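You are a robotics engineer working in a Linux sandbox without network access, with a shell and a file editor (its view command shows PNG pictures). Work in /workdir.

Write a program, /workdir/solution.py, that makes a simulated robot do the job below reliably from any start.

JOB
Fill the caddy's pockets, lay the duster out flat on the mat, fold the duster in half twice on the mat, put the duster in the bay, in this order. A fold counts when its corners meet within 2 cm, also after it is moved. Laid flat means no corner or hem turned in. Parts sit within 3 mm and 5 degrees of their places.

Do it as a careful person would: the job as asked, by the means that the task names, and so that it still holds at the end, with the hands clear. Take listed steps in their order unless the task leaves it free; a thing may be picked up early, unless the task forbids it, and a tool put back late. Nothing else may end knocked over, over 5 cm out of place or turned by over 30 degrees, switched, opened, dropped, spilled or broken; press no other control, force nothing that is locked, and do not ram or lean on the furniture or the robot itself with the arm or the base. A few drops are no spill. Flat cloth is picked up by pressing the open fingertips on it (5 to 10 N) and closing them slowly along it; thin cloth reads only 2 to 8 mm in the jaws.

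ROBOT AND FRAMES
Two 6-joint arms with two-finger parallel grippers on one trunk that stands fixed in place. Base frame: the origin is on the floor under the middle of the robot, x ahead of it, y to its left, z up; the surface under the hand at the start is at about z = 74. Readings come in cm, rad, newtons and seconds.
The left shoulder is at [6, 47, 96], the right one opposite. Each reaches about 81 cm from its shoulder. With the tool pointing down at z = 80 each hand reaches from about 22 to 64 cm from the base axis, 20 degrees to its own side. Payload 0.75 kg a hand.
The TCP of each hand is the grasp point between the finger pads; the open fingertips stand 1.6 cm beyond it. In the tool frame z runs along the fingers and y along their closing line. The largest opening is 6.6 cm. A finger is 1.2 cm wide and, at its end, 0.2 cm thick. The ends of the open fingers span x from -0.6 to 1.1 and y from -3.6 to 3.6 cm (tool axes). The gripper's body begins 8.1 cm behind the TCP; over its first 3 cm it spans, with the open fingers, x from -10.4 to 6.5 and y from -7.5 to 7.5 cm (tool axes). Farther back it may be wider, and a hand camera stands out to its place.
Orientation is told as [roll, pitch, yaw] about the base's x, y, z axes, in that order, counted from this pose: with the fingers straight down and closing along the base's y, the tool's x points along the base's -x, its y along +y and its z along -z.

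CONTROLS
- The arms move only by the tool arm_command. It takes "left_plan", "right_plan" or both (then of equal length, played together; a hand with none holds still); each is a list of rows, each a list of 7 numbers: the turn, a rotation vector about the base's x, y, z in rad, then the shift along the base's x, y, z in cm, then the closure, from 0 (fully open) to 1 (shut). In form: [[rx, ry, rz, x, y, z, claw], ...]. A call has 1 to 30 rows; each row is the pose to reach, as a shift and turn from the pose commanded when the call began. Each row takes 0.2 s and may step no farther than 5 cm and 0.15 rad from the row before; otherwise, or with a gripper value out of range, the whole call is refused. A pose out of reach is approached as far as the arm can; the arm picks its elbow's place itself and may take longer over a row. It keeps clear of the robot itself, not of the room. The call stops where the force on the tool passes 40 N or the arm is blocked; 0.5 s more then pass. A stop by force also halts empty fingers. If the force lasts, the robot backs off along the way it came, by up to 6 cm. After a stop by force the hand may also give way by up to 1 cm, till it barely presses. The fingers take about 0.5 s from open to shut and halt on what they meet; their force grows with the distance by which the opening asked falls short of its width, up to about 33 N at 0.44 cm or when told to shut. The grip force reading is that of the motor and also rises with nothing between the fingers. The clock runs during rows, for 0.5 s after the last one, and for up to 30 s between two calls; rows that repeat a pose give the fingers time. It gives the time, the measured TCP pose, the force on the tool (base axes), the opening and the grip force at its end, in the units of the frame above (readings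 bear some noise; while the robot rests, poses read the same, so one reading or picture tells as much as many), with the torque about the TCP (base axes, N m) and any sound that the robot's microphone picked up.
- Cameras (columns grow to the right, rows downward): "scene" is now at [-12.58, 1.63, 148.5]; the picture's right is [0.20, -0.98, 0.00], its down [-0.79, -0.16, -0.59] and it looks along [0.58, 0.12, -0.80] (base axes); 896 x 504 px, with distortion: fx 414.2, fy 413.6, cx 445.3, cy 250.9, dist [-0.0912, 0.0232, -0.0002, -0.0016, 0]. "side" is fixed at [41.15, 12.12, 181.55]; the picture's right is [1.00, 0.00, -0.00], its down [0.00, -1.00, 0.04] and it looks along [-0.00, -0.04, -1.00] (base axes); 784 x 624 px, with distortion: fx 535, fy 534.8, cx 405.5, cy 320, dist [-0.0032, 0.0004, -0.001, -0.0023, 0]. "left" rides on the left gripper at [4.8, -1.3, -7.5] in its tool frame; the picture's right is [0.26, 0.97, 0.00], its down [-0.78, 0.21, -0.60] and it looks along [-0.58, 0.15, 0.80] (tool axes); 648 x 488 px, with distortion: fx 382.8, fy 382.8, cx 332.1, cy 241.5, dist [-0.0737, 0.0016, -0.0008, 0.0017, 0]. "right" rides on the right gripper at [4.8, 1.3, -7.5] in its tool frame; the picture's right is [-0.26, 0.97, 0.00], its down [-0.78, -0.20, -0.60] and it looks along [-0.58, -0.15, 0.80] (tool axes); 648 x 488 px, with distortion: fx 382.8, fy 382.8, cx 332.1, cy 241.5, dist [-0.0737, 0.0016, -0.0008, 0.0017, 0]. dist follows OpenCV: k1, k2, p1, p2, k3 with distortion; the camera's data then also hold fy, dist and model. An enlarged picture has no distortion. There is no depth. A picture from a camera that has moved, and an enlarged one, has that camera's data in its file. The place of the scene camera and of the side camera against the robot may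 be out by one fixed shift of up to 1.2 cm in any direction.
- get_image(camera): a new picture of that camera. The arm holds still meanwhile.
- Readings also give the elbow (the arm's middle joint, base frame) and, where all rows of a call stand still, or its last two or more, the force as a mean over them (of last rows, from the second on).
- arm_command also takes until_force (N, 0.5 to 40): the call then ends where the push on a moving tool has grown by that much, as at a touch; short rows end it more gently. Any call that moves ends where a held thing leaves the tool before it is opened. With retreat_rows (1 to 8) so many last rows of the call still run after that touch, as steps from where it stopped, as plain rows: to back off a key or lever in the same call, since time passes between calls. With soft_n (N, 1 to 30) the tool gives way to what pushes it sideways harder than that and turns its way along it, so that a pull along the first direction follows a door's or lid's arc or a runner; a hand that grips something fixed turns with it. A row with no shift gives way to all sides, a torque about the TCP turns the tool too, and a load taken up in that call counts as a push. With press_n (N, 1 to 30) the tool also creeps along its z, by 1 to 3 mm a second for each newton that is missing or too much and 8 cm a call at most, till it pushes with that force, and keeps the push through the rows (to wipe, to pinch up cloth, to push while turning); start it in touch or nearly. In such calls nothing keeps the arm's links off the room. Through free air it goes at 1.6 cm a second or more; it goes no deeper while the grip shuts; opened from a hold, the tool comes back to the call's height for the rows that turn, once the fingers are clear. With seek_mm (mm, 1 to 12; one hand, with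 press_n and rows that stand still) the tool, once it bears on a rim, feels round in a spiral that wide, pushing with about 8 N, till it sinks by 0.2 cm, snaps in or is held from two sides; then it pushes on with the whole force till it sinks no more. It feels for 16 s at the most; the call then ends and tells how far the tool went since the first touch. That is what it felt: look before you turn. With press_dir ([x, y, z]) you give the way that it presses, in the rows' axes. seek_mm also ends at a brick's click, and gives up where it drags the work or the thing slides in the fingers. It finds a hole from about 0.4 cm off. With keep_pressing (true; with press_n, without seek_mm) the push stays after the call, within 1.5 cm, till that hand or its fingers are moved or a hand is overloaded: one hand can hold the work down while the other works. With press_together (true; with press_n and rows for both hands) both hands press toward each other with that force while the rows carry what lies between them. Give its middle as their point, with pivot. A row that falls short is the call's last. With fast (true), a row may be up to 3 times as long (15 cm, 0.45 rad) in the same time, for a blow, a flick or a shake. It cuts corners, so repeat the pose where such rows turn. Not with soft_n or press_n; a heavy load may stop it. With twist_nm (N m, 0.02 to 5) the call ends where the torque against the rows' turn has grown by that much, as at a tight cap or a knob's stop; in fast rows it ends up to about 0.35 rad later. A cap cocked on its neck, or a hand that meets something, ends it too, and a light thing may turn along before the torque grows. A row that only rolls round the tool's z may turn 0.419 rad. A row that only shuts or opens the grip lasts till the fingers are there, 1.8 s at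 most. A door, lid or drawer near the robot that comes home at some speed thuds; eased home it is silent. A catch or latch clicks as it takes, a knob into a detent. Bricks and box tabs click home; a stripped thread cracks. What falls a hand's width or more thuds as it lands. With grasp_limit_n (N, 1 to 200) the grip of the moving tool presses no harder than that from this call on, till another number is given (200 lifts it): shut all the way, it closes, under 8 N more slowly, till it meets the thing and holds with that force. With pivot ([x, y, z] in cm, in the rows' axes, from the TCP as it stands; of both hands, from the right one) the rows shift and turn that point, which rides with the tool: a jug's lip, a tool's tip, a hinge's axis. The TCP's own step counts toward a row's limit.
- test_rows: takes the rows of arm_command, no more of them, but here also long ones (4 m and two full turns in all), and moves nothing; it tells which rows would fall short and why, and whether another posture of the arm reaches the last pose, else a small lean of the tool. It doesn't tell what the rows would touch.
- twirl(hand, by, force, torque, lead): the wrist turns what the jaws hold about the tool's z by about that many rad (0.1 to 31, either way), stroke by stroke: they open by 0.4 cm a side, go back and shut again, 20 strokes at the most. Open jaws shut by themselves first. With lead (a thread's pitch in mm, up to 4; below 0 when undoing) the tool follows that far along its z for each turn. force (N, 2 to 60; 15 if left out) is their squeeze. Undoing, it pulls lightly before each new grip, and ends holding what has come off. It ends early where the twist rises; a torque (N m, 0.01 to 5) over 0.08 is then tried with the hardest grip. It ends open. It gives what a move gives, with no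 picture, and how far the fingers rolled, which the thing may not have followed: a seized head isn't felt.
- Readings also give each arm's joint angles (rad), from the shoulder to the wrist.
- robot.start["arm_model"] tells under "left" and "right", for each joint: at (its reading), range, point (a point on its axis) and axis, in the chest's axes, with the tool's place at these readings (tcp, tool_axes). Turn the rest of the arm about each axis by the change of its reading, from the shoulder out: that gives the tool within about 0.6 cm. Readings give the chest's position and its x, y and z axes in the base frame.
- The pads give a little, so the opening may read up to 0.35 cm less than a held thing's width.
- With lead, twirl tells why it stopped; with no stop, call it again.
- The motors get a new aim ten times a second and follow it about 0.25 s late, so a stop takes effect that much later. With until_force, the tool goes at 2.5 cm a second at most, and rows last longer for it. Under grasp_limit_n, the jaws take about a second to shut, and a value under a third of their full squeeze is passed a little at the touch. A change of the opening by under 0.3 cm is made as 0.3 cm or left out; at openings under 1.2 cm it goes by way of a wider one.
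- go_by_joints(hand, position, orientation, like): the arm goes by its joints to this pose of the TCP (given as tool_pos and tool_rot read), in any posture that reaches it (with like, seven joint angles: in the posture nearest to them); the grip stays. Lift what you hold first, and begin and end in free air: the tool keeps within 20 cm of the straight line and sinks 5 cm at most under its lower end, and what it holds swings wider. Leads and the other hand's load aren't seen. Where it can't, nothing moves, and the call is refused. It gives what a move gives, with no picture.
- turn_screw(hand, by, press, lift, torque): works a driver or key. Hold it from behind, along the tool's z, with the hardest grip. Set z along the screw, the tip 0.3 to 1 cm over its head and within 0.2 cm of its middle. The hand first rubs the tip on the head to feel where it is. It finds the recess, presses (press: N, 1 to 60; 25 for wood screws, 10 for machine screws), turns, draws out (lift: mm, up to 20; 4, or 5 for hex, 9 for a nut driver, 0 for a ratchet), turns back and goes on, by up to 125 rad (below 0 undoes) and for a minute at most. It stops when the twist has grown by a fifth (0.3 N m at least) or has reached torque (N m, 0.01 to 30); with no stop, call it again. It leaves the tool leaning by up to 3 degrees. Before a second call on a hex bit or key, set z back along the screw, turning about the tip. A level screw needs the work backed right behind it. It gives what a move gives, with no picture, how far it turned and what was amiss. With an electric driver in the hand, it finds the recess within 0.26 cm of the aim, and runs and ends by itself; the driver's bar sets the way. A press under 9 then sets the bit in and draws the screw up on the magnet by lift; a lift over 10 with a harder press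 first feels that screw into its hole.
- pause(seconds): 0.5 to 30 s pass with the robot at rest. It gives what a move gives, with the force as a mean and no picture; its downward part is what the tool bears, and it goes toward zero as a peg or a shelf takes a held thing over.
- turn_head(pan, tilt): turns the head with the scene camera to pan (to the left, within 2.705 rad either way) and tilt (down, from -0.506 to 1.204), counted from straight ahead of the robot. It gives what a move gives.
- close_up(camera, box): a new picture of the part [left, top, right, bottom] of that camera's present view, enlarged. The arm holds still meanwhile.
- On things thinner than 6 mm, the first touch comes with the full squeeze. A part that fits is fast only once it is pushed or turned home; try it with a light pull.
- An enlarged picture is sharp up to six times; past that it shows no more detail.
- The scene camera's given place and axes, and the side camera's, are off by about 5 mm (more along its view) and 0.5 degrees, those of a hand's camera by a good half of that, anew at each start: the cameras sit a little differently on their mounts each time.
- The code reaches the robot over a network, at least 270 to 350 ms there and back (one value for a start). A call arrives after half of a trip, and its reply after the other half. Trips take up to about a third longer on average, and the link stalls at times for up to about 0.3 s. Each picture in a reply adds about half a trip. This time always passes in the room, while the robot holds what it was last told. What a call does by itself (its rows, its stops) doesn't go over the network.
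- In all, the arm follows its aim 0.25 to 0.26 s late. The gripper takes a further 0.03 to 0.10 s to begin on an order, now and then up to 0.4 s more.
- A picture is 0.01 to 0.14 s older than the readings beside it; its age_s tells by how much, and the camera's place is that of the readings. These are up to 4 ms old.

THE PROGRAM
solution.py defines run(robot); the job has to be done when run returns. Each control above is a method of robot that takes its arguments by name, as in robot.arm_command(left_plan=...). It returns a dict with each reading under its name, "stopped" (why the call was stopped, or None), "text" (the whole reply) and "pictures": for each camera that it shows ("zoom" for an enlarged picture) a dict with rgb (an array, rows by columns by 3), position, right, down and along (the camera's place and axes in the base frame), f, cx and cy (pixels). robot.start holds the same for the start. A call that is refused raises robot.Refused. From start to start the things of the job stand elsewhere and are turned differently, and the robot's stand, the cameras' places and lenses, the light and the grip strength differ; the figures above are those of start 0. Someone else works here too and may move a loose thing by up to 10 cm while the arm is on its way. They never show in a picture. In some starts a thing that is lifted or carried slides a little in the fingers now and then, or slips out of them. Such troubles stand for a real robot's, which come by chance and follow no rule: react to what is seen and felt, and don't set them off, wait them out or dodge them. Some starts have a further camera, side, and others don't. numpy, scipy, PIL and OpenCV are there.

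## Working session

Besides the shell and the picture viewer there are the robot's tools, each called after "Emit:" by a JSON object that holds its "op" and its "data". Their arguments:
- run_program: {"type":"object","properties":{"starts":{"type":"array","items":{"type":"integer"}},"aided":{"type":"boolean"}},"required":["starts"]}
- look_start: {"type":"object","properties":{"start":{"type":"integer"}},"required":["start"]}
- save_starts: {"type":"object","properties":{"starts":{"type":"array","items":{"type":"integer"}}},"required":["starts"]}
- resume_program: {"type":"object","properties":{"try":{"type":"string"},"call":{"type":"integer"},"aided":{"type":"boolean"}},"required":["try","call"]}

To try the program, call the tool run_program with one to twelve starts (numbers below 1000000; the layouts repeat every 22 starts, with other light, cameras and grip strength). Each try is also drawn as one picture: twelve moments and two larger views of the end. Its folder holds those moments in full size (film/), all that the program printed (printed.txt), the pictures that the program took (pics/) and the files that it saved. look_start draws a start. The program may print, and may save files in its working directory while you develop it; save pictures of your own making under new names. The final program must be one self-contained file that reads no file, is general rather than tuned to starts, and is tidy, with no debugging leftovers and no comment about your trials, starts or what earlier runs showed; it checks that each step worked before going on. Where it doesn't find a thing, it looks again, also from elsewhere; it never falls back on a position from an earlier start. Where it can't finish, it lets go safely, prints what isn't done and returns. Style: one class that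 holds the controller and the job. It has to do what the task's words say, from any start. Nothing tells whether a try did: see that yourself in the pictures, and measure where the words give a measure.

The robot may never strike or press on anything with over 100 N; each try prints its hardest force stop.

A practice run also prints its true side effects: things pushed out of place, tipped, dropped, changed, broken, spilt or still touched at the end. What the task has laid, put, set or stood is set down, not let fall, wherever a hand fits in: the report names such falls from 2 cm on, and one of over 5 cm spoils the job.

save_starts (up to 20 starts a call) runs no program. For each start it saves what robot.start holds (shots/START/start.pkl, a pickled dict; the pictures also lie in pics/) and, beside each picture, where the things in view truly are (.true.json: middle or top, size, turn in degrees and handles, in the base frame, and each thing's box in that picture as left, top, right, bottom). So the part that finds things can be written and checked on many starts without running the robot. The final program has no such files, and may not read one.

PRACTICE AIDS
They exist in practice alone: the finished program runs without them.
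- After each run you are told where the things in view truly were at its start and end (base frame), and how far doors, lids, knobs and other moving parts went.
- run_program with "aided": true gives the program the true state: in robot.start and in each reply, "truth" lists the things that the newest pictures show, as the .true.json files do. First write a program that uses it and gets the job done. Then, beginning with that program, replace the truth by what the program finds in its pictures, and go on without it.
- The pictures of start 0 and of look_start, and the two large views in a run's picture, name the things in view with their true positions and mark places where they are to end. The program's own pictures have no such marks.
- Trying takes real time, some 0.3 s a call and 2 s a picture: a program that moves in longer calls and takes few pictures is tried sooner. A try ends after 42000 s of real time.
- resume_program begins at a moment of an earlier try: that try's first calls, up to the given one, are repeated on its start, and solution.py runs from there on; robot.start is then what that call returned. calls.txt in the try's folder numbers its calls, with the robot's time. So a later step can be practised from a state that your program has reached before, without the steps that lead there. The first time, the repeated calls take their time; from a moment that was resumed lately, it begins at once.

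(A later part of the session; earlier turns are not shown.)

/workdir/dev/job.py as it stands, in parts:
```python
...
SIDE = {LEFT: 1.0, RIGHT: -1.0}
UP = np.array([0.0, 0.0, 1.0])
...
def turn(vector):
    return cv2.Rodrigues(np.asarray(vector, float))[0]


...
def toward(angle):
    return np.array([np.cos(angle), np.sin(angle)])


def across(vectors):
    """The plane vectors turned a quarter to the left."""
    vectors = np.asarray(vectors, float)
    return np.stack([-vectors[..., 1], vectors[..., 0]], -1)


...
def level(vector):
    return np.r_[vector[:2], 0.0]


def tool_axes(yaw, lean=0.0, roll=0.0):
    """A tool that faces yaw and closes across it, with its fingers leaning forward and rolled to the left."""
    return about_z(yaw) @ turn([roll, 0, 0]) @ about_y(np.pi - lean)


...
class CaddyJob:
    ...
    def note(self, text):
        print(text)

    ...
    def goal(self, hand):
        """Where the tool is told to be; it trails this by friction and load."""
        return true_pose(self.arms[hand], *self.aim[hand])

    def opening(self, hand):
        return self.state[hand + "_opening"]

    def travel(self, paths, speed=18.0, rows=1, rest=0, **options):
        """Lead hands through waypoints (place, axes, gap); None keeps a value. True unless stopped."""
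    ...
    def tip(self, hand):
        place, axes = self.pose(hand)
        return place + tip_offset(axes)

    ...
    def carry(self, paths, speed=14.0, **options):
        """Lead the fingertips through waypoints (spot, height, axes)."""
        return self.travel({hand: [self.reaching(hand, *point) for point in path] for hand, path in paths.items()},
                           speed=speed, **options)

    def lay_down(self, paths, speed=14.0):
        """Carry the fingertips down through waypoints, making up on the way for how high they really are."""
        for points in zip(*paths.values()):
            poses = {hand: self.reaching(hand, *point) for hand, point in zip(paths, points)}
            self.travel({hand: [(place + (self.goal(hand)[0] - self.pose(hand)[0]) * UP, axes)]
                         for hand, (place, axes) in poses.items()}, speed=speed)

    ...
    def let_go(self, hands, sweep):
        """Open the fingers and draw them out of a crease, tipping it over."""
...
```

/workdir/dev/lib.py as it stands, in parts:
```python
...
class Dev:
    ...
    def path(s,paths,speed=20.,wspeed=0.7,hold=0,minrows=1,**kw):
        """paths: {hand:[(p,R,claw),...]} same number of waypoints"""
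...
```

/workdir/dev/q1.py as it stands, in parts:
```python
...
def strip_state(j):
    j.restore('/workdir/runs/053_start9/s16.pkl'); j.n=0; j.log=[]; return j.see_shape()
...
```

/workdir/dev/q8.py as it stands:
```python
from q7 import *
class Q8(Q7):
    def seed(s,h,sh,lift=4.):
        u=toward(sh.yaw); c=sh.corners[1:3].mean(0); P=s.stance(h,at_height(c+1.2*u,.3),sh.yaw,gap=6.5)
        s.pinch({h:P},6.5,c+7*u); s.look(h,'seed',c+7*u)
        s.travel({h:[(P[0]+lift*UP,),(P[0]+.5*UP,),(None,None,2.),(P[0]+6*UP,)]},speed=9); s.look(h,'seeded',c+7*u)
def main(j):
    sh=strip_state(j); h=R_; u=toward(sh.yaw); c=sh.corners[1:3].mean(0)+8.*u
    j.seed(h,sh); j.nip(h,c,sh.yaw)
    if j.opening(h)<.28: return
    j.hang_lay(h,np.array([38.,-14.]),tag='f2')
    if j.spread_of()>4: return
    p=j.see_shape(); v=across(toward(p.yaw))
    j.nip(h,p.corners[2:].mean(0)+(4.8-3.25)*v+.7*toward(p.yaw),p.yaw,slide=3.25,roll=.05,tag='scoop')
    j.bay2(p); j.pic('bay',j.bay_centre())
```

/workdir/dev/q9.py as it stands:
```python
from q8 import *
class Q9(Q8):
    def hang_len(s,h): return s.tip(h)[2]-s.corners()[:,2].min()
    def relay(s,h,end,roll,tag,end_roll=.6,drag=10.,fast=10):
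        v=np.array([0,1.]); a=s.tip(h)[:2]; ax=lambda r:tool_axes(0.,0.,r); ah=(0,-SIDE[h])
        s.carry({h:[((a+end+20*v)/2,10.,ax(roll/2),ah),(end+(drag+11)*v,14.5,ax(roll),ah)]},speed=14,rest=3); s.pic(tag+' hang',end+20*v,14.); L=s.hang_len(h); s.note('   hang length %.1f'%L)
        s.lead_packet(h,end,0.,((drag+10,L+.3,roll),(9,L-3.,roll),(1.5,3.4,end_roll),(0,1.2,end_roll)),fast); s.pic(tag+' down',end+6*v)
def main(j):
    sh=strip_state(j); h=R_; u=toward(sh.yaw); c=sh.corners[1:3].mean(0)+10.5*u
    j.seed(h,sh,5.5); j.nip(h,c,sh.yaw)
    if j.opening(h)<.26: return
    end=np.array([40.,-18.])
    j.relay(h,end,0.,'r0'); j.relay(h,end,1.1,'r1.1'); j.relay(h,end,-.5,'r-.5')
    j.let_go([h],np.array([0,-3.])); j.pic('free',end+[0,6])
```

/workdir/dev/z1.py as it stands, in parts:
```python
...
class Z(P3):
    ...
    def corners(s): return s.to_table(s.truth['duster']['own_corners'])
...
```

```bash
cd /workdir; cat runs/063_start9/log.txt | cut -c1-260; cat dev/pa.py | head -80; cat dev/mk.py; python3 dev/mk.py 063 4
```

```text
[1|p1|t506|r2] LOOK 0.51 at [-2.4   2.59] [15.05 29.79 15.01 29.38] -3 [0.49 1.22 0.42 0.1 ] 1.12 0.03 true 0.51 top 1.8 [29.1, 0.4, 29.2, 0.9, 28.9, 29.4]
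[4|p1|t515|r14]   at r e=[-0.03  0.07  0.01] lean=-1 F=1.7
[7|p1|t527|r92]   up r [30.77 -3.25 74.95] o=0.27 g=31.3
[8|p2|t527|r94] ERR seed max 29.3 top 3.0 | inL [-0.4 -0.3 -0.1] | inR [ -2.3  -29.19  -0.1 ] | outR [ -2.1  -28.89   0.  ]
[8|p2|t527|r94]    spans upper/lower [28.97 28.96] o 0.27 F [-0.2, -1.0, -2.3] z 0.95
[10|p3|t530|r112] ERR seeded max 28.7 top 3.6 | inL [-0.3 -0.4 -0.1] | inR [ -1.3 -28.7  -0.1] | outR [ -1.1 -28.4   0.1]
[10|p3|t530|r112]    spans upper/lower [28.42 28.31] o 1.97 F [0.1, 0.3, -2.5] z 5.26
[13|p3|t535|r124]   at r e=[-0.06  0.12  0.04] lean=-1 F=2.2
[15|p4|t539|r151] ERR nip shut max 24.0 top 5.2 | inL [-0.1 -0.1 -0.1] | inR [ -0.88 -24.    -0.1 ] | outR [ -0.68 -23.7    0.1 ]
[15|p4|t539|r151]    spans upper/lower [23.71 23.91] o 0.29 F [-2.9, -3.7, 3.3] z -0.01
[16|p4|t541|r164]   up r [37.56 -3.72 74.95] o=0.29 g=32.4
[17|p5|t541|r167] ERR nip up max 24.2 top 6.3 | inL [-0.2  0.  -0.1] | inR [ -1.28 -24.2   -0.1 ] | outR [ -1.08 -23.9    0.1 ]
[17|p5|t541|r167]    spans upper/lower [23.92 24.22] o 0.29 F [3.0, 3.8, -2.9] z 0.95
[19|p6|t545|r198] ERR f2 hang max 4.1 top 20.4 | inL [-0.61 -2.7  -0.4 ] | inR [-1.31 -3.3  -1.7 ] | outR [ 1.19 -3.9  -0.6 ]
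[23|p6|t552|r243]   laid right [ 37.54 -14.34  75.95] [ 0.01  0.56 -0.83] 0.29
[24|p7|t552|r247] ERR f2 down max 2.4 top 4.8 | inL [-0.1 -0.2 -0.1] | inR [-0.5  0.3 -0.2] | outR [ 0.99 -1.6  -0.3 ]
[27|p8|t559|r265] ERR f2 free max 2.5 top 2.2 | inL [-0.2 -0.1 -0.2] | inR [-0.6  0.4 -0.2] | outR [ 0.89 -1.6  -0.4 ]
[28|p9|t559|r267] LOOK 0.27 at [-3.95 -5.11] [15.46 15.09 14.76 15.62] 12 [0.6  0.39 0.73 0.1 ] 0.80 0.06 true 0.26 top 2.2 [0.6, 2.5, 1.9, 0.3, 1.9, 0.7]
[31|p9|t566|r282]   at r e=[-0.03  0.15 -0.01] lean=-1 F=1.0
[33|p10|t570|r310] ERR scoop shut max 2.5 top 3.4 | inL [-0.3  0.2  0. ] | inR [-0.7  0.5 -0.1] | outR [ 1.1 -1.3 -0.2]
[33|p10|t570|r310]    spans upper/lower [1.71 0.51] o 0.53 F [-1.5, -2.5, 6.0] z 0.64
[34|p10|t572|r324]   up r [ 36.87 -13.96  75.83] o=0.34 g=32.3
[35|p11|t572|r327] ERR scoop up max 2.3 top 4.7 | inL [-0.2  0.2 -0.1] | inR [-0.6  0.5 -0.2] | outR [ 1.  -1.1 -0.3]
[35|p11|t572|r327]    spans upper/lower [1.52 0.51] o 0.34 F [0.1, 0.0, -2.2] z 1.83
[37|p12|t576|r356] ERR dragged max 2.3 top 7.7 | inL [-0.2  0.1 -0.1] | inR [-0.5  0.5 -0.2] | outR [ 0.69 -1.5  -0.3 ]
[37|p12|t576|r356]      tip [ 44.31 -28.6   79.92] o 0.34 top corner-tip [ 5.22  9.96 -5.52]
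[41|p12|t584|r414]   laid right [ 44.07 -57.21  75.81] [ 0.    0.57 -0.82] 0.34
[42|p13|t584|r418] ERR downbay max 1.3 top 4.1 | inL [-0.1  0.4 -0.1] | inR [-0.2  0.7 -0.3] | outR [ 0.5 -0.4 -0.6]
[42|p13|t584|r418]      tip [ 44.07 -57.21  75.81] o 0.34 top corner-tip [ 6.16 11.17 -0.71]
[45|p14|t589|r440] ERR bay max 1.4 top 2.5 | inL [-0.2  0.3 -0.1] | inR [-0.3  0.6 -0.3] | outR [ 0.5 -0.5 -0.6]
from cl3 import *
TN=dict(zip([p.name for p in PARTS],['small screw pot','spare push switch','spare lock relay','fuse case','pocket torch','pocket line tester','lens cleaner bottle']))
class P3(D3):
    def tr(s,p):
        t=s.truth.get(TN[p.name]); return t and f"true {s.to_table(t['centre'])[:2]} foot {t['foot_top_z'][0]-74:.1f} yaw {t['yaw']} tilt {t['tilt']}"
    def survey(s):
        s.tag='survey'; ok=super().survey(); s.log[-1]['found']=dict(s.found); s.log[-1]['caddy']=s.caddy; s.dump(); s.save(f's{s.n}.pkl')
        s.note('SURVEY',''.join('S' if s.is_seated(p) else '-' if p.name not in s.found else 'u' if s.found[p.name][1][2,2]>.9 else 'F' for p in PARTS),s.caddy and s.caddy[0][:2])
        for p in PARTS:
            t=s.truth.get(TN[p.name])
            if t and (p.name not in s.found or t['tilt']>3 or norm(placed(s.found[p.name],p.height/2*UP)-s.to_table(t['centre']))>.3): s.note('   !!',p.name,s.found.get(p.name,[0])[0],s.tr(p))
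        return ok
    def move_part(s,pl):
        s.note('MOVE',pl.part.name,pl.hand,'seat' if pl.rim else 'aside',f'cost {pl.cost:.1f} lean {np.degrees(np.arcsin(-pl.grip[1][2,0])):.0f} w {pl.width}',s.found[pl.part.name][0][:2],pl.target[0][:2]); s.tag='pick '+pl.part.name; super().move_part(pl)
    def pick(s,pl):
        h=super().pick(pl); s.note('  picked',h,pl.held and pl.held[0]-undone(pl.grip)[0],s.opening(pl.hand),s.tr(pl.part)); s.tag='put '+pl.part.name; return h
    def check_hold(s,pl,v):
        held=pl.held; h=super().check_hold(pl,v); s.log[-1].update(held=held,held2=pl.held,caddy=s.caddy,hand=pl.hand); s.dump(); return h
    def put(s,pl,*a):
        ok=super().put(pl,*a); s.note('  put',ok,s.opening(pl.hand)); return ok
    def recognise(s,v,h):
        old=set(s.found); super().recognise(v,h)
        if s.log[-1]['cam']!='scene': s.note('  handlook',set(s.found)-old)
"sheet with true corners marked: mk.py RUN cols [tags]"
import sys; sys.path.insert(0,'/workdir/dev')
from dbg import *
cols=int(sys.argv[2]); w=1800//cols; h=w*3//4; ims=[]; tags=sys.argv[3].split(',') if len(sys.argv)>3 else None
for run in sys.argv[1].split(','):
  for e in loadlog(run):
    if not e.get('err') or tags and not any(str(e['tag']).startswith(t) for t in tags): continue
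    v=getview(e); im=v.rgb[:,:,::-1].copy(); f=min(w/im.shape[1],h/im.shape[0]); im=cv2.resize(im,None,fx=f,fy=f,interpolation=cv2.INTER_AREA)[:h,:w]
    C=totable(e,e['truth']['duster']['own_corners']); _,far,near=e['err']
    for k,c in zip([far[0],near[0],near[1],far[1]],[(0,0,255),(255,0,255),(255,0,0),(255,255,255)]): cv2.circle(im,tuple(int(a*f) for a in np.clip(project(v,C[k]),-999,9999)),3,c,1)
    t=np.zeros((h,w,3),np.uint8); t[:im.shape[0],:im.shape[1]]=im
    for c,th in(((0,0,0),3),((255,255,255),1)): cv2.putText(t,f"{run[-3:]} n{e['n']} {e['tag']}",(3,14),0,.5,c,th)
    ims.append(t)
ims+=[np.zeros((h,w,3),np.uint8)]*(-len(ims)%cols)
cv2.imwrite('/workdir/v/s.png',np.vstack([np.hstack(ims[i:i+cols]) for i in range(0,len(ims),cols)]))
```

View /workdir/v/s.png

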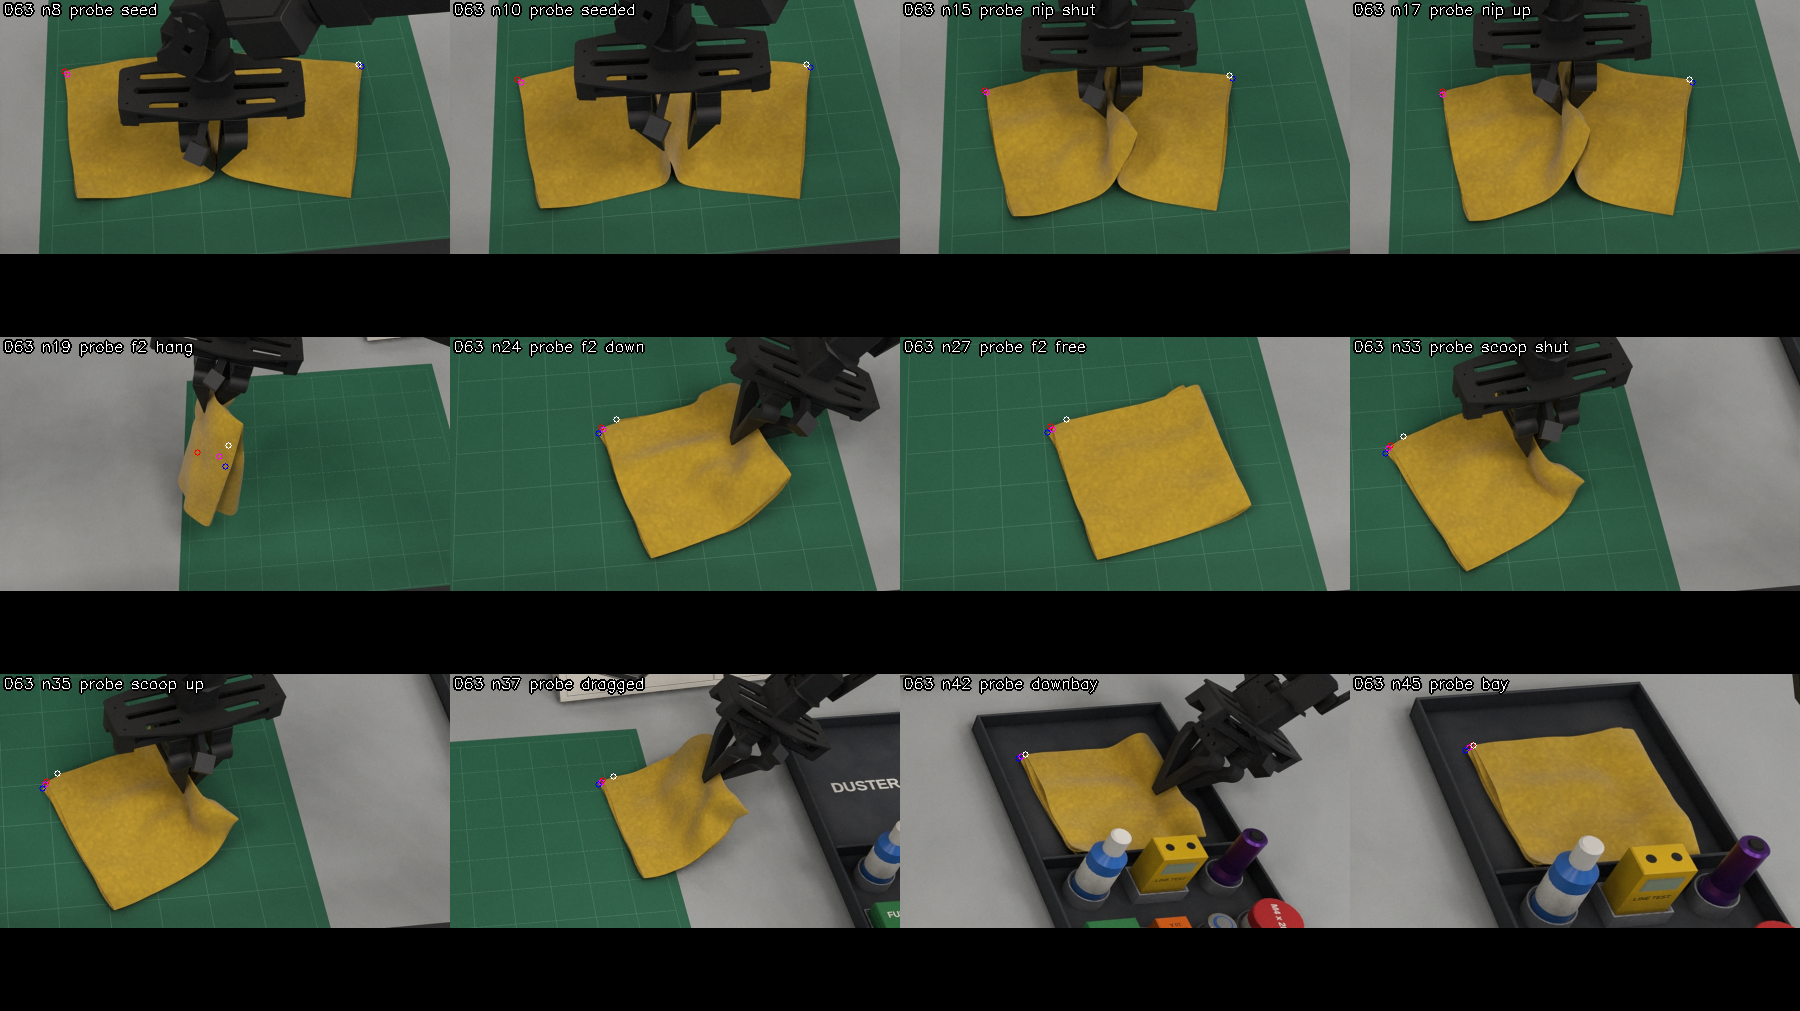

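```bash
cd /workdir; for r in 053 054 055 064; do echo == $r; grep -a "ERR\|hang len" runs/${r}_start9/log.txt | cut -c1-200; done; cat dev/cl3.py | head -60; cat dev/cl2.py | head -50
```

```text
== 053
[16|p2|t506|r206] ERR fold1 [-0.8 -0.3 -0.1] [-0.3 -0.2 -0.1] top 1.8
[33|p5|t556|r473] ERR hang2 max 5.3 top 17.3 | inL [ 0.39 -1.8  -1.2 ] | inR [-2.71 -3.29 -3.2 ] | outR [-0.01 -3.8  -1.6 ]
[36|p6|t560|r503] ERR touch2 max 5.4 top 10.7 | inL [ 0.1  0.4 -0.2] | inR [-5.   -1.38 -0.2 ] | outR [-0.6 -0.8  0. ]
[39|p7|t563|r531] ERR down2 max 5.5 top 5.1 | inL [-0.1  0.5 -0.2] | inR [-5.01 -1.98 -0.5 ] | outR [-0.5 -0.9 -0.5]
[42|p8|t570|r555] ERR fold2 max 5.6 top 3.9 | inL [ 0.   0.4 -0.2] | inR [-4.91 -2.18 -0.4 ] | outR [-0.5 -1.1 -0.4]
[57|p15|t598|r631] ERR open max 5.6 top 2.6 | inL [ 0.   0.4 -0.2] | inR [-4.91 -2.38 -0.4 ] | outR [-0.4 -1.1 -0.4]
[59|p16|t601|r656] ERR shut max 5.5 top 2.5 | inL [-0.2  0.6 -0.2] | inR [-4.51 -2.88 -0.3 ] | outR [-0.4 -1.  -0.3]
[62|p17|t606|r697] ERR dragged max 5.6 top 7.2 | inL [-0.2  0.7 -0.2] | inR [-5.01 -2.18 -0.2 ] | outR [-0.6 -1.  -0.2]
[67|p18|t614|r767] ERR downbay max 4.8 top 4.1 | inL [-0.59  1.7   0.8 ] | inR [-2.99  3.31  1.9 ] | outR [-1.   0.1 -0.6]
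[70|p19|t620|r788] ERR bay max 4.8 top 4.0 | inL [-0.59  1.7   0.8 ] | inR [-2.99  3.31  1.9 ] | outR [-1.   0.1 -0.6]
== 054
[16|p2|t502|r177] ERR fold1 [-1.2 -0.3  0. ] [-0.4  0.  -0.1] top 2.1
[31|p3|t547|r398] ERR hang2 max 4.2 top 21.1 z4 5.6 | L3 [-3.1   1.01 -1.5 ] | L2 [-0.79  2.8   0.  ] | L1 [-1.39  3.9  -0.4 ]
[38|p4|t560|r440] ERR fold2 max 3.1 top 2.4 z4 0.3 | L3 [-2.4  -1.29  0.5 ] | L2 [-0.4  0.7  0. ] | L1 [-0.4  0.9 -0.2]
[43|p5|t569|r455] ERR open max 3.0 top 2.4 z4 0.4 | L3 [-2.4  -1.29  0.6 ] | L2 [-0.3  0.7 -0.2] | L1 [-0.4  0.8 -0.3]
[45|p6|t572|r468] ERR shut max 2.7 top 2.4 z4 1.3 | L3 [-2.6   0.31  0.8 ] | L2 [-0.9  0.2 -1.2] | L1 [-1.   0.4 -1.3]
[48|p7|t576|r482] ERR lifted max 6.4 top 6.2 z4 5.4 | L3 [-2.4   0.31  0.8 ] | L2 [-0.2 -1.1 -5. ] | L1 [-0.3 -0.7 -5.2]
[50|p8|t578|r491] ERR down max 4.8 top 3.6 z4 3.0 | L3 [-2.5   0.21  0.6 ] | L2 [ 0.6  1.2 -2.5] | L1 [ 0.61  1.6  -2.8 ]
[53|p9|t584|r505] ERR edge max 4.5 top 2.8 z4 0.2 | L3 [-1.7  -0.99 -0.1 ] | L2 [0.81 2.5  0.2 ] | L1 [0.81 2.8  0.  ]
[58|p10|t592|r518] ERR open max 4.5 top 2.8 z4 0.2 | L3 [-1.7  -0.99 -0.1 ] | L2 [0.81 2.5  0.2 ] | L1 [0.81 2.8  0.  ]
[60|p11|t595|r532] ERR shut max 4.1 top 2.8 z4 1.1 | L3 [-0.61 -2.   -1.  ] | L2 [ 2.5   0.59 -0.8 ] | L1 [ 2.4   0.79 -1.  ]
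[63|p12|t598|r547] ERR lifted max 6.0 top 5.4 z4 5.4 | L3 [-0.01 -2.6  -5.  ] | L2 [ 2.8   0.49 -5.2 ] | L1 [ 2.8   0.79 -5.3 ]
[65|p13|t600|r556] ERR down max 4.8 top 3.6 z4 3.6 | L3 [-0.6 -1.  -3.4] | L2 [ 2.21  1.99 -3.4 ] | L1 [ 2.21  2.39 -3.5 ]
[68|p14|t607|r568] ERR corner max 4.4 top 2.8 z4 0.3 | L3 [-1.8  -0.29 -0.2 ] | L2 [ 1.01  2.8  -0.1 ] | L1 [ 1.01  3.1  -0.2 ]
== 055
[17|p2|t509|r164] ERR fold1 [ 0.31  3.9  -0.5 ] [-0.91 -1.5  -0.1 ] top 2.6
[25|p3|t532|r302] ERR crimped max 28.5 top 3.8 z3 0.1 | L4 [ 0.49 -3.9   0.4 ] | L2 [ -1.3 -28.5   0. ] | L1 [ -0.19 -27.3    0.1 ]
[32|p4|t550|r375] ERR crimped max 24.0 top 4.8 z3 0.1 | L4 [ 0.49 -3.5   0.5 ] | L2 [ -1.38 -24.     0.  ] | L1 [ -0.08 -22.8    0.1 ]
[39|p5|t564|r442] ERR hang2 max 6.0 top 20.6 z3 6.4 | L4 [-3.1   1.31  0.7 ] | L2 [-1.7  -0.49 -0.7 ] | L1 [ 1.09 -2.9   0.2 ]
[44|p6|t571|r491] ERR down2 max 4.3 top 5.9 z3 0.1 | L4 [-2.9   0.31  0.3 ] | L2 [-1.5   0.11  0.  ] | L1 [ 0.59 -2.1   0.  ]
[47|p7|t577|r511] ERR fold2 max 4.3 top 4.7 z3 0.1 | L4 [-2.9   0.41  0.3 ] | L2 [-1.5   0.11  0.  ] | L1 [ 0.59 -2.1   0.  ]
[51|p8|t584|r530] ERR open max 4.4 top 4.6 z3 0.1 | L4 [-2.9   0.41  0.3 ] | L2 [-1.5   0.21  0.1 ] | L1 [ 0.69 -2.1   0.  ]
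[53|p9|t587|r549] ERR shut max 5.3 top 4.1 z3 0.1 | L4 [-2.8   0.31  0.1 ] | L2 [-1.5  -0.19  0.  ] | L1 [ 1.39 -2.9   0.  ]
[57|p10|t598|r614] ERR hangb max 5.5 top 20.4 z3 5.3 | L4 [-1.7   1.11  0.4 ] | L2 [-1.1 -0.2 -0.3] | L1 [ 1.79 -3.11  1.2 ]
[62|p11|t605|r666] ERR downb max 5.4 top 4.2 z3 0.5 | L4 [-2.    0.41  0.3 ] | L2 [-1.3 -0.3  0. ] | L1 [ 1.59 -3.61  0.1 ]
[66|p12|t612|r695] ERR bay max 5.6 top 4.5 z3 0.5 | L4 [-1.9   0.41  0.3 ] | L2 [-1.3 -0.3  0. ] | L1 [ 1.69 -3.91  0.  ]
== 064
[7|p2|t521|r50] ERR seed max 29.2 top 3.0 | inL [-0.4 -0.3 -0.1] | inR [ -2.2  -29.09  -0.1 ] | outR [ -2.   -28.79   0.  ]
[9|p3|t524|r67] ERR seeded max 27.7 top 4.6 | inL [-0.4 -0.4 -0.1] | inR [ -1.  -27.7  -0.1] | outR [ -0.7 -27.5   0. ]
[14|p4|t539|r141] ERR nip shut max 23.7 top 5.3 | inL [ 0.5  1.4 -0.4] | inR [  0.62 -22.3   -0.4 ] | outR [  1.33 -21.4   -0.3 ]
[17|p5|t553|r228] ERR nip up max 24.1 top 6.7 | inL [ 0.61  1.9  -0.2 ] | inR [  0.72 -22.2   -0.2 ] | outR [  1.63 -21.01  -0.1 ]
[19|p6|t556|r245] ERR r0 hang max 5.7 top 17.1 | inL [ 1.6  -1.21 -2.8 ] | inR [ 0.69 -2.1  -3.5 ] | outR [ 4.59 -3.12 -1.3 ]
[19|p6|t556|r245]    hang length 13.1
[24|p7|t564|r286] ERR r0 down max 5.0 top 5.4 | inL [ 1.61  2.29 -0.6 ] | inR [ 0.91  2.5  -0.6 ] | outR [ 4.8  -0.62 -0.5 ]
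[26|p8|t568|r311] ERR r1.1 hang max 5.8 top 17.2 | inL [ 0.7 -1.1 -2.9] | inR [-0.5 -0.4 -4.1] | outR [ 2.59 -4.31 -2.8 ]
[26|p8|t568|r311]    hang length 12.5
[31|p9|t574|r363] ERR r1.1 down max 5.5 top 5.2 | inL [ 1.11  1.9  -0.8 ] | inR [-0.29  2.8  -0.8 ] | outR [ 4.2  -0.31 -0.7 ]
[33|p10|t580|r432] ERR r-.5 hang max 5.3 top 19.0 | inL [ 0.1 -0.8 -3. ] | inR [-0.8 -0.7 -3.8] | outR [ 3.59 -2.11 -1.1 ]
[33|p10|t580|r432]    hang length 13.5
[38|p11|t588|r501] ERR r-.5 down max 6.9 top 5.0 | inL [ 0.81  2.3  -0.7 ] | inR [-0.09  2.7  -0.7 ] | outR [ 5.29 -1.62 -0.4 ]
[41|p12|t594|r529] ERR free max 6.9 top 5.0 | inL [ 0.51  2.   -0.6 ] | inR [-0.29  2.4  -0.6 ] | outR [ 4.99 -2.02 -0.3 ]
from dbg import *
import job
class D3(Dbg):
    def play(s,rows,o):
        ok=super().play(rows,o)
        if 'short' in s.state['text']: s.note('   SHORT',' | '.join(l for l in s.state['text'].split('\n') if 'short' in l)[:300])
        return ok
    def take_up(s,hs):
        super().take_up(hs); s.note('  up',*[f"{h[0]} {s.tip(h)} o={s.opening(h)} g={s.state[h+'_grasp_force']}" for h in hs])
    def come_down(s,poses,*a):
        super().come_down(poses,*a)
        for h,(p,R) in poses.items(): s.plan.setdefault(h,p+tip_offset(R)); s.plan.setdefault(h+'y',R[:,1])
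        s.dump()
        s.note('  at',*[f"{h[0]} e={s.pose(h)[0]-p} lean={np.degrees(np.arcsin(-R[2,0])):.0f} F={s.state[h+'_wrist_force'][2]}" for h,(p,R) in poses.items()])
    def smooth_out(s,hs,*a):
        s.note('  down',*[f"{h[0]} {s.tip(h)} o={s.opening(h)}" for h in hs]); super().smooth_out(hs,*a)
    def pull_taut(s,hold,*a):
        super().pull_taut(hold,*a); s.note('  width %.1f'%hold.width)
    def best_pair(s,*a):
        b=super().best_pair(*a); s.note('pair',b and (round(b.merit,2),b.way)); return b
    def see_duster(s):
        d=super().see_duster(); s.plan={}
        if d is None: s.note('LOOK none'); return d
        s.log[-1]['plan']=s.plan; s.log[-1]['laid']=s.laid; s.log[-1]['tag']='duster'; s.dump()
        r=d.shape; t=s.truth.get('duster'); x=''
        if t:
            C=np.array(t['own_corners']); D=norm(C[:,None]-C[None]); x=f'true {t["lies_open"]} top {t["top_z"]-74:.1f} {[round(float(D[i,k]),1) for i,k in((0,1),(1,2),(2,3),(3,0),(0,2),(1,3))]}'
        s.note(f'LOOK {d.area/CLOTH**2:.2f} at',r.centre-s.mat.centre,r.sides,'%.0f'%np.degrees(r.yaw),r.blunt,'%.2f %.2f'%(r.stray,r.skew),x); s.save(f's{s.n}.pkl'); return d
    def dump(s): pickle.dump(s.log,open('log.pkl','wb'))
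    def save(s,name):
        for v in s.frame.values(): v.maps.clear()
        pickle.dump({k:v for k,v in vars(s).items() if k not in('robot','out','log','shots')},open(name,'wb'))
from cl import *
def about_x(a):
    c,s=np.cos(a),np.sin(a); return np.array([[1,0,0],[0,c,-s],[0,s,c]])
class Cl2(Cl):
    def hp(s,h,xy,z,yaw,lean=0.,tilt=(0,0)):
        "carry pose; tilt = way the fingers point, as a plane vector in rad"
        t=at_height(xy,float(z)); out=unit((t-s.arms[h].shoulder)[:2])
        for a in np.arange(0,1.3,.03):
            v=np.array(tilt)+a*out; R=turn([v[1],-v[0],0])@tool_axes(yaw,lean)
            if reaches(s.arms[h],t-R@TIPV,R): return t-R@TIPV,R
        s.note('  NOREACH hp',h,t,yaw); R=tool_axes(yaw,lean); return t-R@TIPV,R
    def go(s,pts,speed=14,**k):
        return s.travel({h:[s.hp(h,*p) for p in P] for h,P in pts.items()},speed=speed,**k)
    def touch(s,T,press):
        s.travel({h:[(s.goal(h)[0]+(p-s.pose(h)[0])-press*UP,R@s.pose(h)[1].T@s.goal(h)[1])] for h,(p,R) in T.items()},speed=5,rest=1)
    def nip(s,spots,gap=4.5,press=.6,least=0.,z=0.15):
        T={h:s.tp(h,xy,z,yaw,least) for h,(xy,yaw) in spots.items()}
        s.travel({h:[(np.r_[s.goal(h)[0][:2],max(s.goal(h)[0][2],p[2]+7)],None),(p+7*UP,R,gap),(p+1.2*UP,R)] for h,(p,R) in T.items()},rest=1)
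        s.touch(T,press)
        for h in T: s.note('  down',h[0],'err',s.pose(h)[0]-T[h][0],np.degrees(T[h][1].T@turn_of(s.pose(h)[1]@T[h][1].T)),'F',s.state[h+'_wrist_force'])
        g0={h:s.goal(h)[0] for h in T}
        s.travel({h:[(None,None,g) for g in np.arange(gap-1,1.9,-1)]+[(None,None,1.4),(g0[h]+1.0*UP,None),(None,None),(None,None,0.)] for h in T})
        s.show('  nip',*T)
        s.travel({h:[(s.goal(h)[0]+1.5*UP,None)] for h in T},speed=8,rest=1); s.show('  lift',*T)
        for k in range(3):
            W=[h for h in T if s.state[h+'_grasp_force']<14]
            if not W: break
            s.travel({h:[(g0[h]+1.0*UP,None),(None,None),(None,None,1.3),(None,None,0.),(s.goal(h)[0],None)] for h in W},rest=1); s.show('  again',*W)
    def resync(s):
        s.call('pause',seconds=.5)
        for h in SIDE: s.aim[h]=s.reading(h); s.gap[h]=s.opening(h)
    def unnip(s,hs,gap=4.5,press=.6,out=None):
        T={h:(s.pose(h)[0]+(74.15-s.tip(h)[2])*UP,s.pose(h)[1]) for h in hs}
        s.touch(T,press)
        s.travel({h:[(s.goal(h)[0]+(out[h] if out else 0),None,gap)] for h in hs},rows=4,rest=1)
        s.show('  unnip',*hs)
        s.travel({h:[(s.goal(h)[0]+8*UP,None)] for h in hs})
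    def away(s,*hs):
        s.travel({h:[(np.r_[s.goal(h)[0][:2],max(s.goal(h)[0][2],86)],None),s.hp(h,[30,SIDE[h]*36],20,-SIDE[h]*.6)] for h in hs},speed=22)
    def look(s,tag,c=None,r=22):
        c=s.mat.centre if c is None else c
        s.scene(box(c,r)); C=s.dus(tag); D=norm(C[:,None]-C[None]); s.note('   pair',[round(float(D[i,k]),1) for i,k in((0,1),(1,2),(2,3),(3,0),(0,2),(1,3))]); return C

def edge_spots(j,C,il,ir,side=1.8,deep=2.9):
    e=unit((C[il]-C[ir])[:2]); n=across(e); cen=C.mean(0)
    n=n*np.sign(n@(cen-C[il])[:2]); a=heading(e)
    return {L:(C[il][:2]-side*e+deep*n,wrap(a+np.pi)),R_:(C[ir][:2]+side*e+deep*n,a)}
YY={L:-np.pi/2,R_:np.pi/2}
def toward_pass(j,w,x0,cy):
    j.go({h:[(j.tip(h),12,YY[h],.3),([x0+24,cy+SIDE[h]*w/2],27,YY[h],.3)] for h in SIDE},rest=2); j.show('up',L,R_)
```

```bash
cd /workdir; cat > dev/q10.py <<'E'
from q9 import *
class Q10(Q9):
    def relay2(s,h,end,tag,phi=0.,pts=((22,16,0),(19,12.5,.18),(7,8.5,.42),(1.5,3.4,.6),(0,1.2,.6)),lean=0.,shake=0.,speed=10,look=False):
        v=toward(np.pi/2-phi); a=s.tip(h)[:2]; ah=(0,-SIDE[h])
        way=lambda b,z,r:(end+b*v,z,turn(level(-r*across(v)))@tool_axes(0.,lean),ah)
        top=way(*pts[0])
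        s.carry({h:[((a+top[0])/2,11.,tool_axes(0.,lean),ah),(top[0],17.,top[2],ah)]},speed=14,rest=3)
        if shake:
            g=s.goal(h)[0]; s.travel({h:[(g+shake*UP,),(g,)]*3},speed=24,rest=3)
        if look: s.pic(tag+' hang',top[0],14.); s.note('   hang length %.1f'%s.hang_len(h))
        s.lay_down({h:[way(*p) for p in pts]},speed); s.pic(tag+' down',end+6*v)
SHALLOW=((25,14.3,0),(13,12.,.2),(6,8.,.42),(1.5,3.4,.6),(0,1.2,.6))
ROLLED=((22,15,.9),(19,12.,.9),(7,8.,.8),(1.5,3.4,.6),(0,1.2,.6))
def main(j):
    sh=strip_state(j); h=R_; u=toward(sh.yaw); c=sh.corners[1:3].mean(0)+8.*u
    j.seed(h,sh); j.nip(h,c,sh.yaw)
    if j.opening(h)<.26: return
    end=np.array([35.,-21.])
    j.relay2(h,end,'phi.45',phi=.45,look=True)
    j.relay2(h,end,'base')
    j.relay2(h,end,'shallow',pts=SHALLOW)
    j.relay2(h,end,'shallow.45',phi=.45,pts=SHALLOW)
    j.relay2(h,end,'rolled',pts=ROLLED,look=True)
    j.relay2(h,end,'lean.4',lean=.4,look=True)
    j.relay2(h,end,'lean-.3',lean=-.3,look=True)
    j.relay2(h,end,'shake',shake=4.,look=True)
    j.relay2(h,end,'phi.8',phi=.8)
    j.let_go([h],np.array([0,-3.])); j.pic('free',end+[0,6])
E
cat solution.py; sed -i 's/q9/q10/; s/Q9/Q10/' solution.py; python3 -c "
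import sys; sys.path.insert(0,'dev')
from job import *
print(turn(level(-.6*across(toward(np.pi/2))))@tool_axes(0.), tool_axes(0.,0.,.6))"
```

```text
import sys; sys.path.insert(0,'/workdir/dev')
from q9 import *
run=guarded(Q9,main)
[[-1.00000000e+00 -1.06951090e-17  1.57039060e-16]
 [ 7.98438688e-17  8.25335615e-01  5.64642473e-01]
 [-1.35648842e-16  5.64642473e-01 -8.25335615e-01]] [[-1.00000000e+00  0.00000000e+00  1.22464680e-16]
 [ 6.91487598e-17  8.25335615e-01  5.64642473e-01]
 [-1.01074462e-16  5.64642473e-01 -8.25335615e-01]]
```

Emit:
{"op": "resume_program", "data": {"try": "053_start9", "call": 243, "aided": true}}

```text
start 9: the program ran to its end; ended at 679 s after 90 calls; force stops 0; side effects: none; picture: runs/065_start9/film.png
truly, at the start (base frame, cm): lens cleaner bottle middle [56.5, -36.7, 78.8], turned 165.0 degrees; pocket line tester middle [27.2, -33.4, 77.4], turned 69.0 degrees; pocket torch middle [35.5, -31.1, 77.8], turned 45.0 degrees; fuse case middle [42.3, -34.2, 75.8], turned 6.0 degrees; spare lock relay middle [41.6, -25.8, 75.9], turned 62.0 degrees; spare push switch middle [48.1, -28.5, 75.8], turned -164.0 degrees; small screw pot middle [50.2, -36.2, 76.0], turned -158.0 degrees; duster middle [39.4, 13.9, 75.5], its own corners [[44.1, 20.2, 74.1], [40.2, 14.9, 74.1], [29.0, 5.1, 74.1], [29.5, 14.5, 74.1]], 28% lying open; mat top [39.6, -6.0, 74.0], turned -90.0 degrees; bay top [45.6, -52.5, 74.4], turned -90.0 degrees; service caddy middle [38.8, -52.5, 75.2], turned -90.0 degrees; leaflet middle [74.3, -35.7, 87.3], turned -87.0 degrees
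truly, at the end (base frame, cm): lens cleaner bottle middle [32.6, -45.7, 79.2], turned 164.0 degrees; pocket line tester middle [32.7, -52.5, 77.8], turned 89.0 degrees; pocket torch middle [32.6, -59.4, 78.2], turned 43.0 degrees; fuse case middle [26.0, -45.1, 76.2], turned -90.0 degrees; spare lock relay middle [26.0, -50.4, 76.3], turned 90.0 degrees; spare push switch middle [26.1, -54.9, 76.2], turned 46.0 degrees; small screw pot middle [26.0, -59.9, 76.4], turned 171.0 degrees; duster middle [39.3, -17.9, 75.2], its own corners [[44.4, -9.8, 74.2], [42.5, -11.0, 74.1], [48.6, -18.5, 74.4], [45.9, -11.5, 74.1]], 24% lying open; mat top [39.6, -6.0, 74.0], turned -90.0 degrees; bay top [45.7, -52.5, 74.4], turned -90.0 degrees; service caddy middle [38.8, -52.5, 75.2], turned -90.0 degrees
```

```bash
cd /workdir; grep -a "ERR\|hang len\|spans\|Trace\|Error" runs/065_start9/log.txt | cut -c1-200; python3 dev/mk.py 065 5
```

```text
[8|p2|t528|r97] ERR seed max 29.2 top 3.0 | inL [-0.4 -0.3 -0.1] | inR [ -1.1 -29.2  -0.1] | outR [ -0.8 -28.9   0. ]
[8|p2|t528|r97]    spans upper/lower [28.91 28.91] o 0.29 F [-0.4, -1.2, -2.1] z 0.97
[10|p3|t532|r115] ERR seeded max 28.3 top 3.7 | inL [-0.4 -0.3 -0.1] | inR [ -0.6 -28.3  -0.1] | outR [ -0.3 -28.1   0. ]
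[10|p3|t532|r115]    spans upper/lower [28.1 28. ] o 1.99 F [0.0, -0.3, -3.2] z 5.30
[15|p4|t541|r150] ERR nip shut max 24.1 top 4.7 | inL [-0.3 -0.1 -0.2] | inR [ -1.28 -24.1   -0.2 ] | outR [ -0.98 -23.7    0.  ]
[15|p4|t541|r150]    spans upper/lower [23.72 24.02] o 0.29 F [-1.5, -3.1, 5.5] z -0.01
[17|p5|t543|r162] ERR nip up max 24.2 top 5.7 | inL [-0.3 -0.1 -0.2] | inR [ -1.68 -24.09  -0.2 ] | outR [ -1.28 -23.7    0.  ]
[17|p5|t543|r162]    spans upper/lower [23.73 24.04] o 0.29 F [2.2, 3.2, -2.4] z 0.77
[19|p6|t546|r182] ERR phi.45 hang max 4.7 top 19.5 | inL [-1.31 -2.9  -0.6 ] | inR [-2.01 -3.29 -1.5 ] | outR [ 1.48 -4.51 -0.1 ]
[19|p6|t546|r182]    hang length 13.1
[25|p7|t554|r236] ERR phi.45 down max 5.9 top 4.5 | inL [-0.3  0.1 -0.1] | inR [-0.4  0.6 -0.2] | outR [ 3.59 -3.81  0.  ]
[32|p8|t568|r324] ERR base down max 5.3 top 4.3 | inL [-0.6  0.2  0. ] | inR [-1.   0.4  0. ] | outR [ 3.19 -2.91  0.1 ]
[39|p9|t581|r390] ERR shallow down max 5.4 top 4.3 | inL [-0.5  0.1  0. ] | inR [-1.4  0.7  0.1] | outR [ 2.99 -2.41  0.1 ]
[46|p10|t595|r479] ERR shallow.45 down max 7.6 top 4.7 | inL [-0.2 -0.1 -0.1] | inR [-1.   0.6  0.1] | outR [ 4.38 -4.82  0.2 ]
[48|p11|t602|r517] ERR rolled hang max 6.4 top 19.2 | inL [-1.31 -1.5  -0.9 ] | inR [-2.1  -0.29 -1.8 ] | outR [ 2.69 -4.31 -0.6 ]
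[48|p11|t602|r517]    hang length 12.6
[54|p12|t610|r556] ERR rolled down max 6.1 top 4.8 | inL [-0.4  0.2  0. ] | inR [-1.7   1.11  0.4 ] | outR [ 3.39 -2.31  0.3 ]
[56|p13|t615|r583] ERR lean.4 hang max 5.2 top 22.3 | inL [-0.41 -2.8  -0.9 ] | inR [-1.11 -2.5  -2.  ] | outR [ 2.69 -2.51  1.5 ]
[56|p13|t615|r583]    hang length 12.1
[62|p14|t626|r635] ERR lean.4 down max 6.1 top 11.4 | inL [-0.3  0.3  0. ] | inR [-0.7  0.8 -0.1] | outR [ 2.38 -4.41 -0.1 ]
[64|p15|t633|r674] ERR lean-.3 hang max 5.8 top 21.9 | inL [-1.2 -0.4 -0.5] | inR [-1.8   0.01 -0.6 ] | outR [ 3.29 -2.81 -0.1 ]
[64|p15|t633|r674]    hang length 12.5
[70|p16|t641|r722] ERR lean-.3 down max 5.7 top 4.5 | inL [-1.3  0.3  0. ] | inR [-1.9   0.31  0.2 ] | outR [ 3.49 -1.51  0.2 ]
[73|p17|t648|r760] ERR shake hang max 5.7 top 21.9 | inL [-1.41 -1.5  -0.9 ] | inR [-2.2  -1.09 -1.4 ] | outR [ 2.99 -1.81  0.9 ]
[73|p17|t648|r760]    hang length 13.2
[79|p18|t656|r814] ERR shake down max 6.0 top 4.1 | inL [-1.3  0.7  0.2] | inR [-1.8   0.71  0.3 ] | outR [ 3.39 -2.21  0.3 ]
[86|p19|t670|r904] ERR phi.8 down max 8.6 top 13.1 | inL [-0.5  0.5 -0.2] | inR [-2.4  -0.09 -0.2 ] | outR [ 2.58 -7.11  0.2 ]
[90|p20|t678|r921] ERR free max 9.7 top 3.6 | inL [-1.49  1.71  0.1 ] | inR [-3.4   0.51  0.  ] | outR [ 2.68 -7.01  0.3 ]
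```

View /workdir/v/s.png

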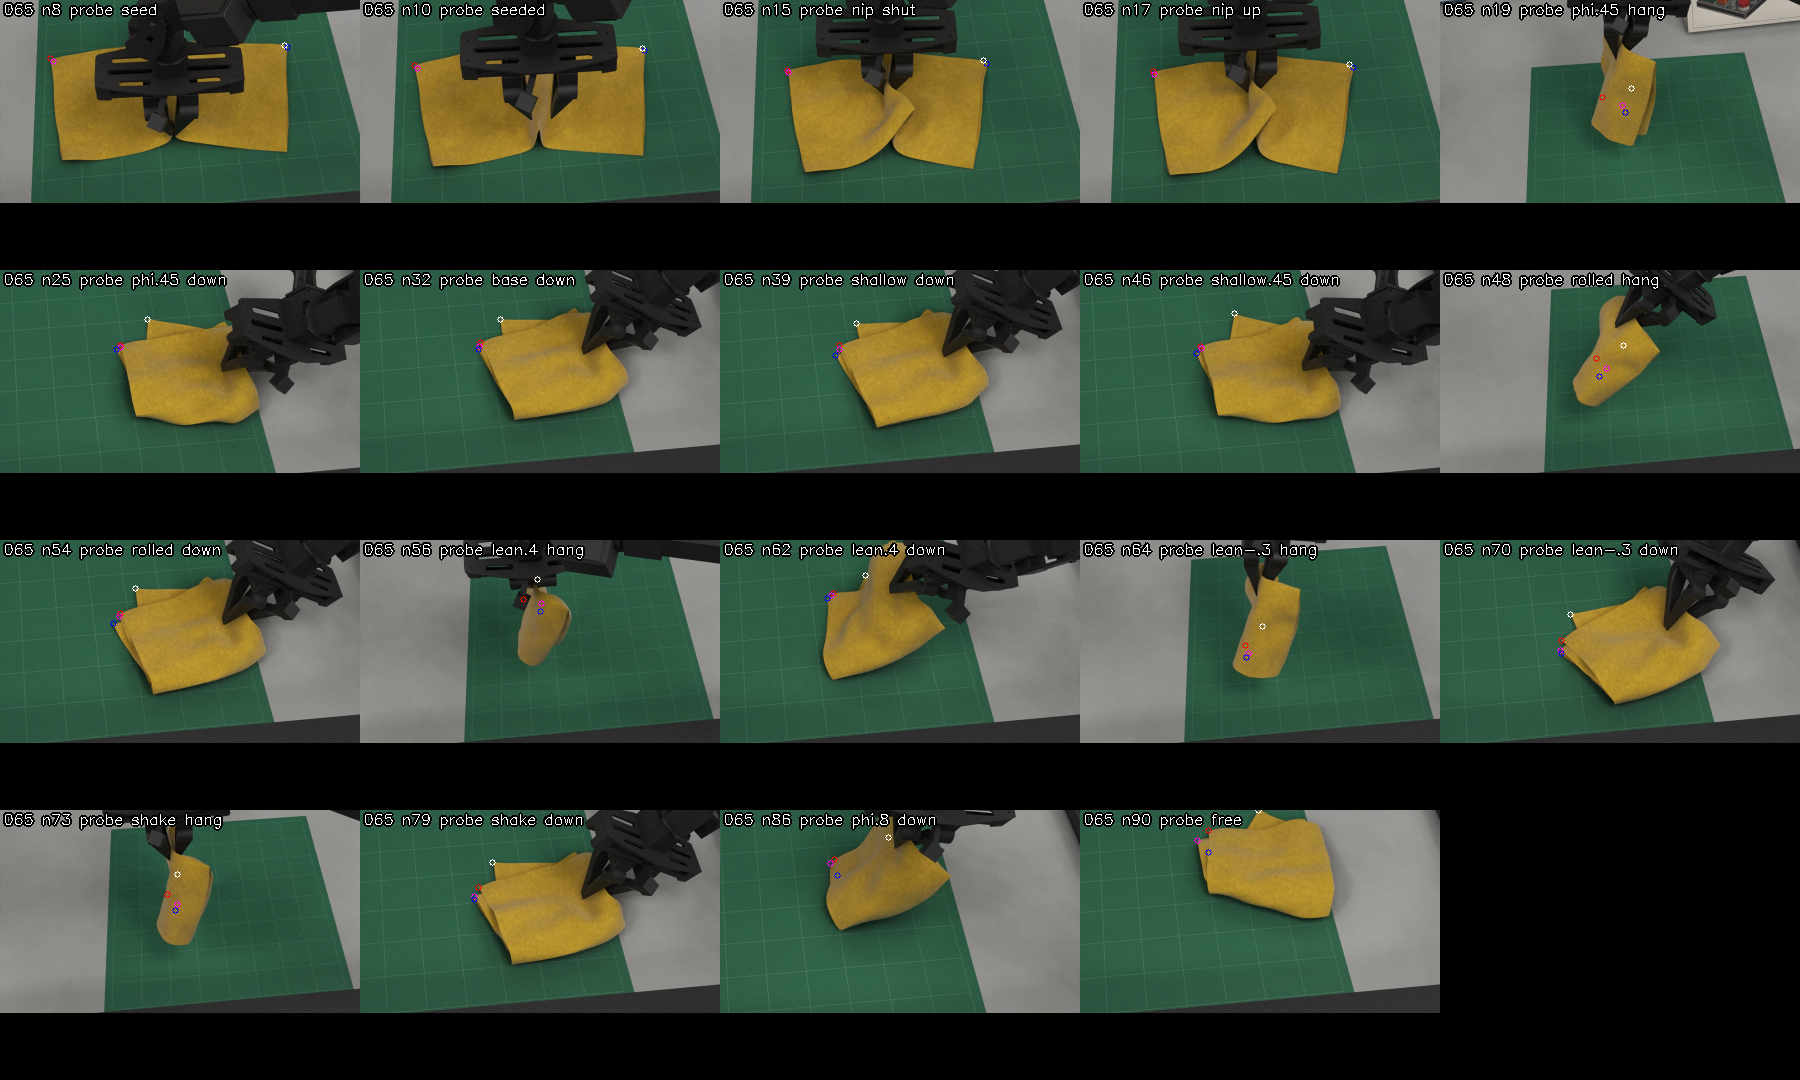

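```bash
cd /workdir; cat > dev/q11.py <<'E'
from q10 import *
def main(j):
    sh=strip_state(j); h=R_; u=toward(sh.yaw); c=sh.corners[1:3].mean(0)+8.*u
    j.seed(h,sh); j.nip(h,c,sh.yaw)
    if j.opening(h)<.26: return
    end=np.array([43.,-18.])
    j.relay2(h,end,'phi-.4',phi=-.4,look=True)
    j.relay2(h,end,'shallow-.4',phi=-.4,pts=SHALLOW)
    j.relay2(h,end,'phi-.7',phi=-.7)
    j.relay2(h,end,'phi-.2',phi=-.2)
    j.relay2(h,end,'phi-.4 lean-.25',phi=-.4,lean=-.25)
    j.relay2(h,end,'phi-.4',phi=-.4)
    j.let_go([h],np.array([0,-3.])); j.pic('free',end+[0,6])
E
sed -i 's/q10/q11/' solution.py
```

```text
(no output)
```

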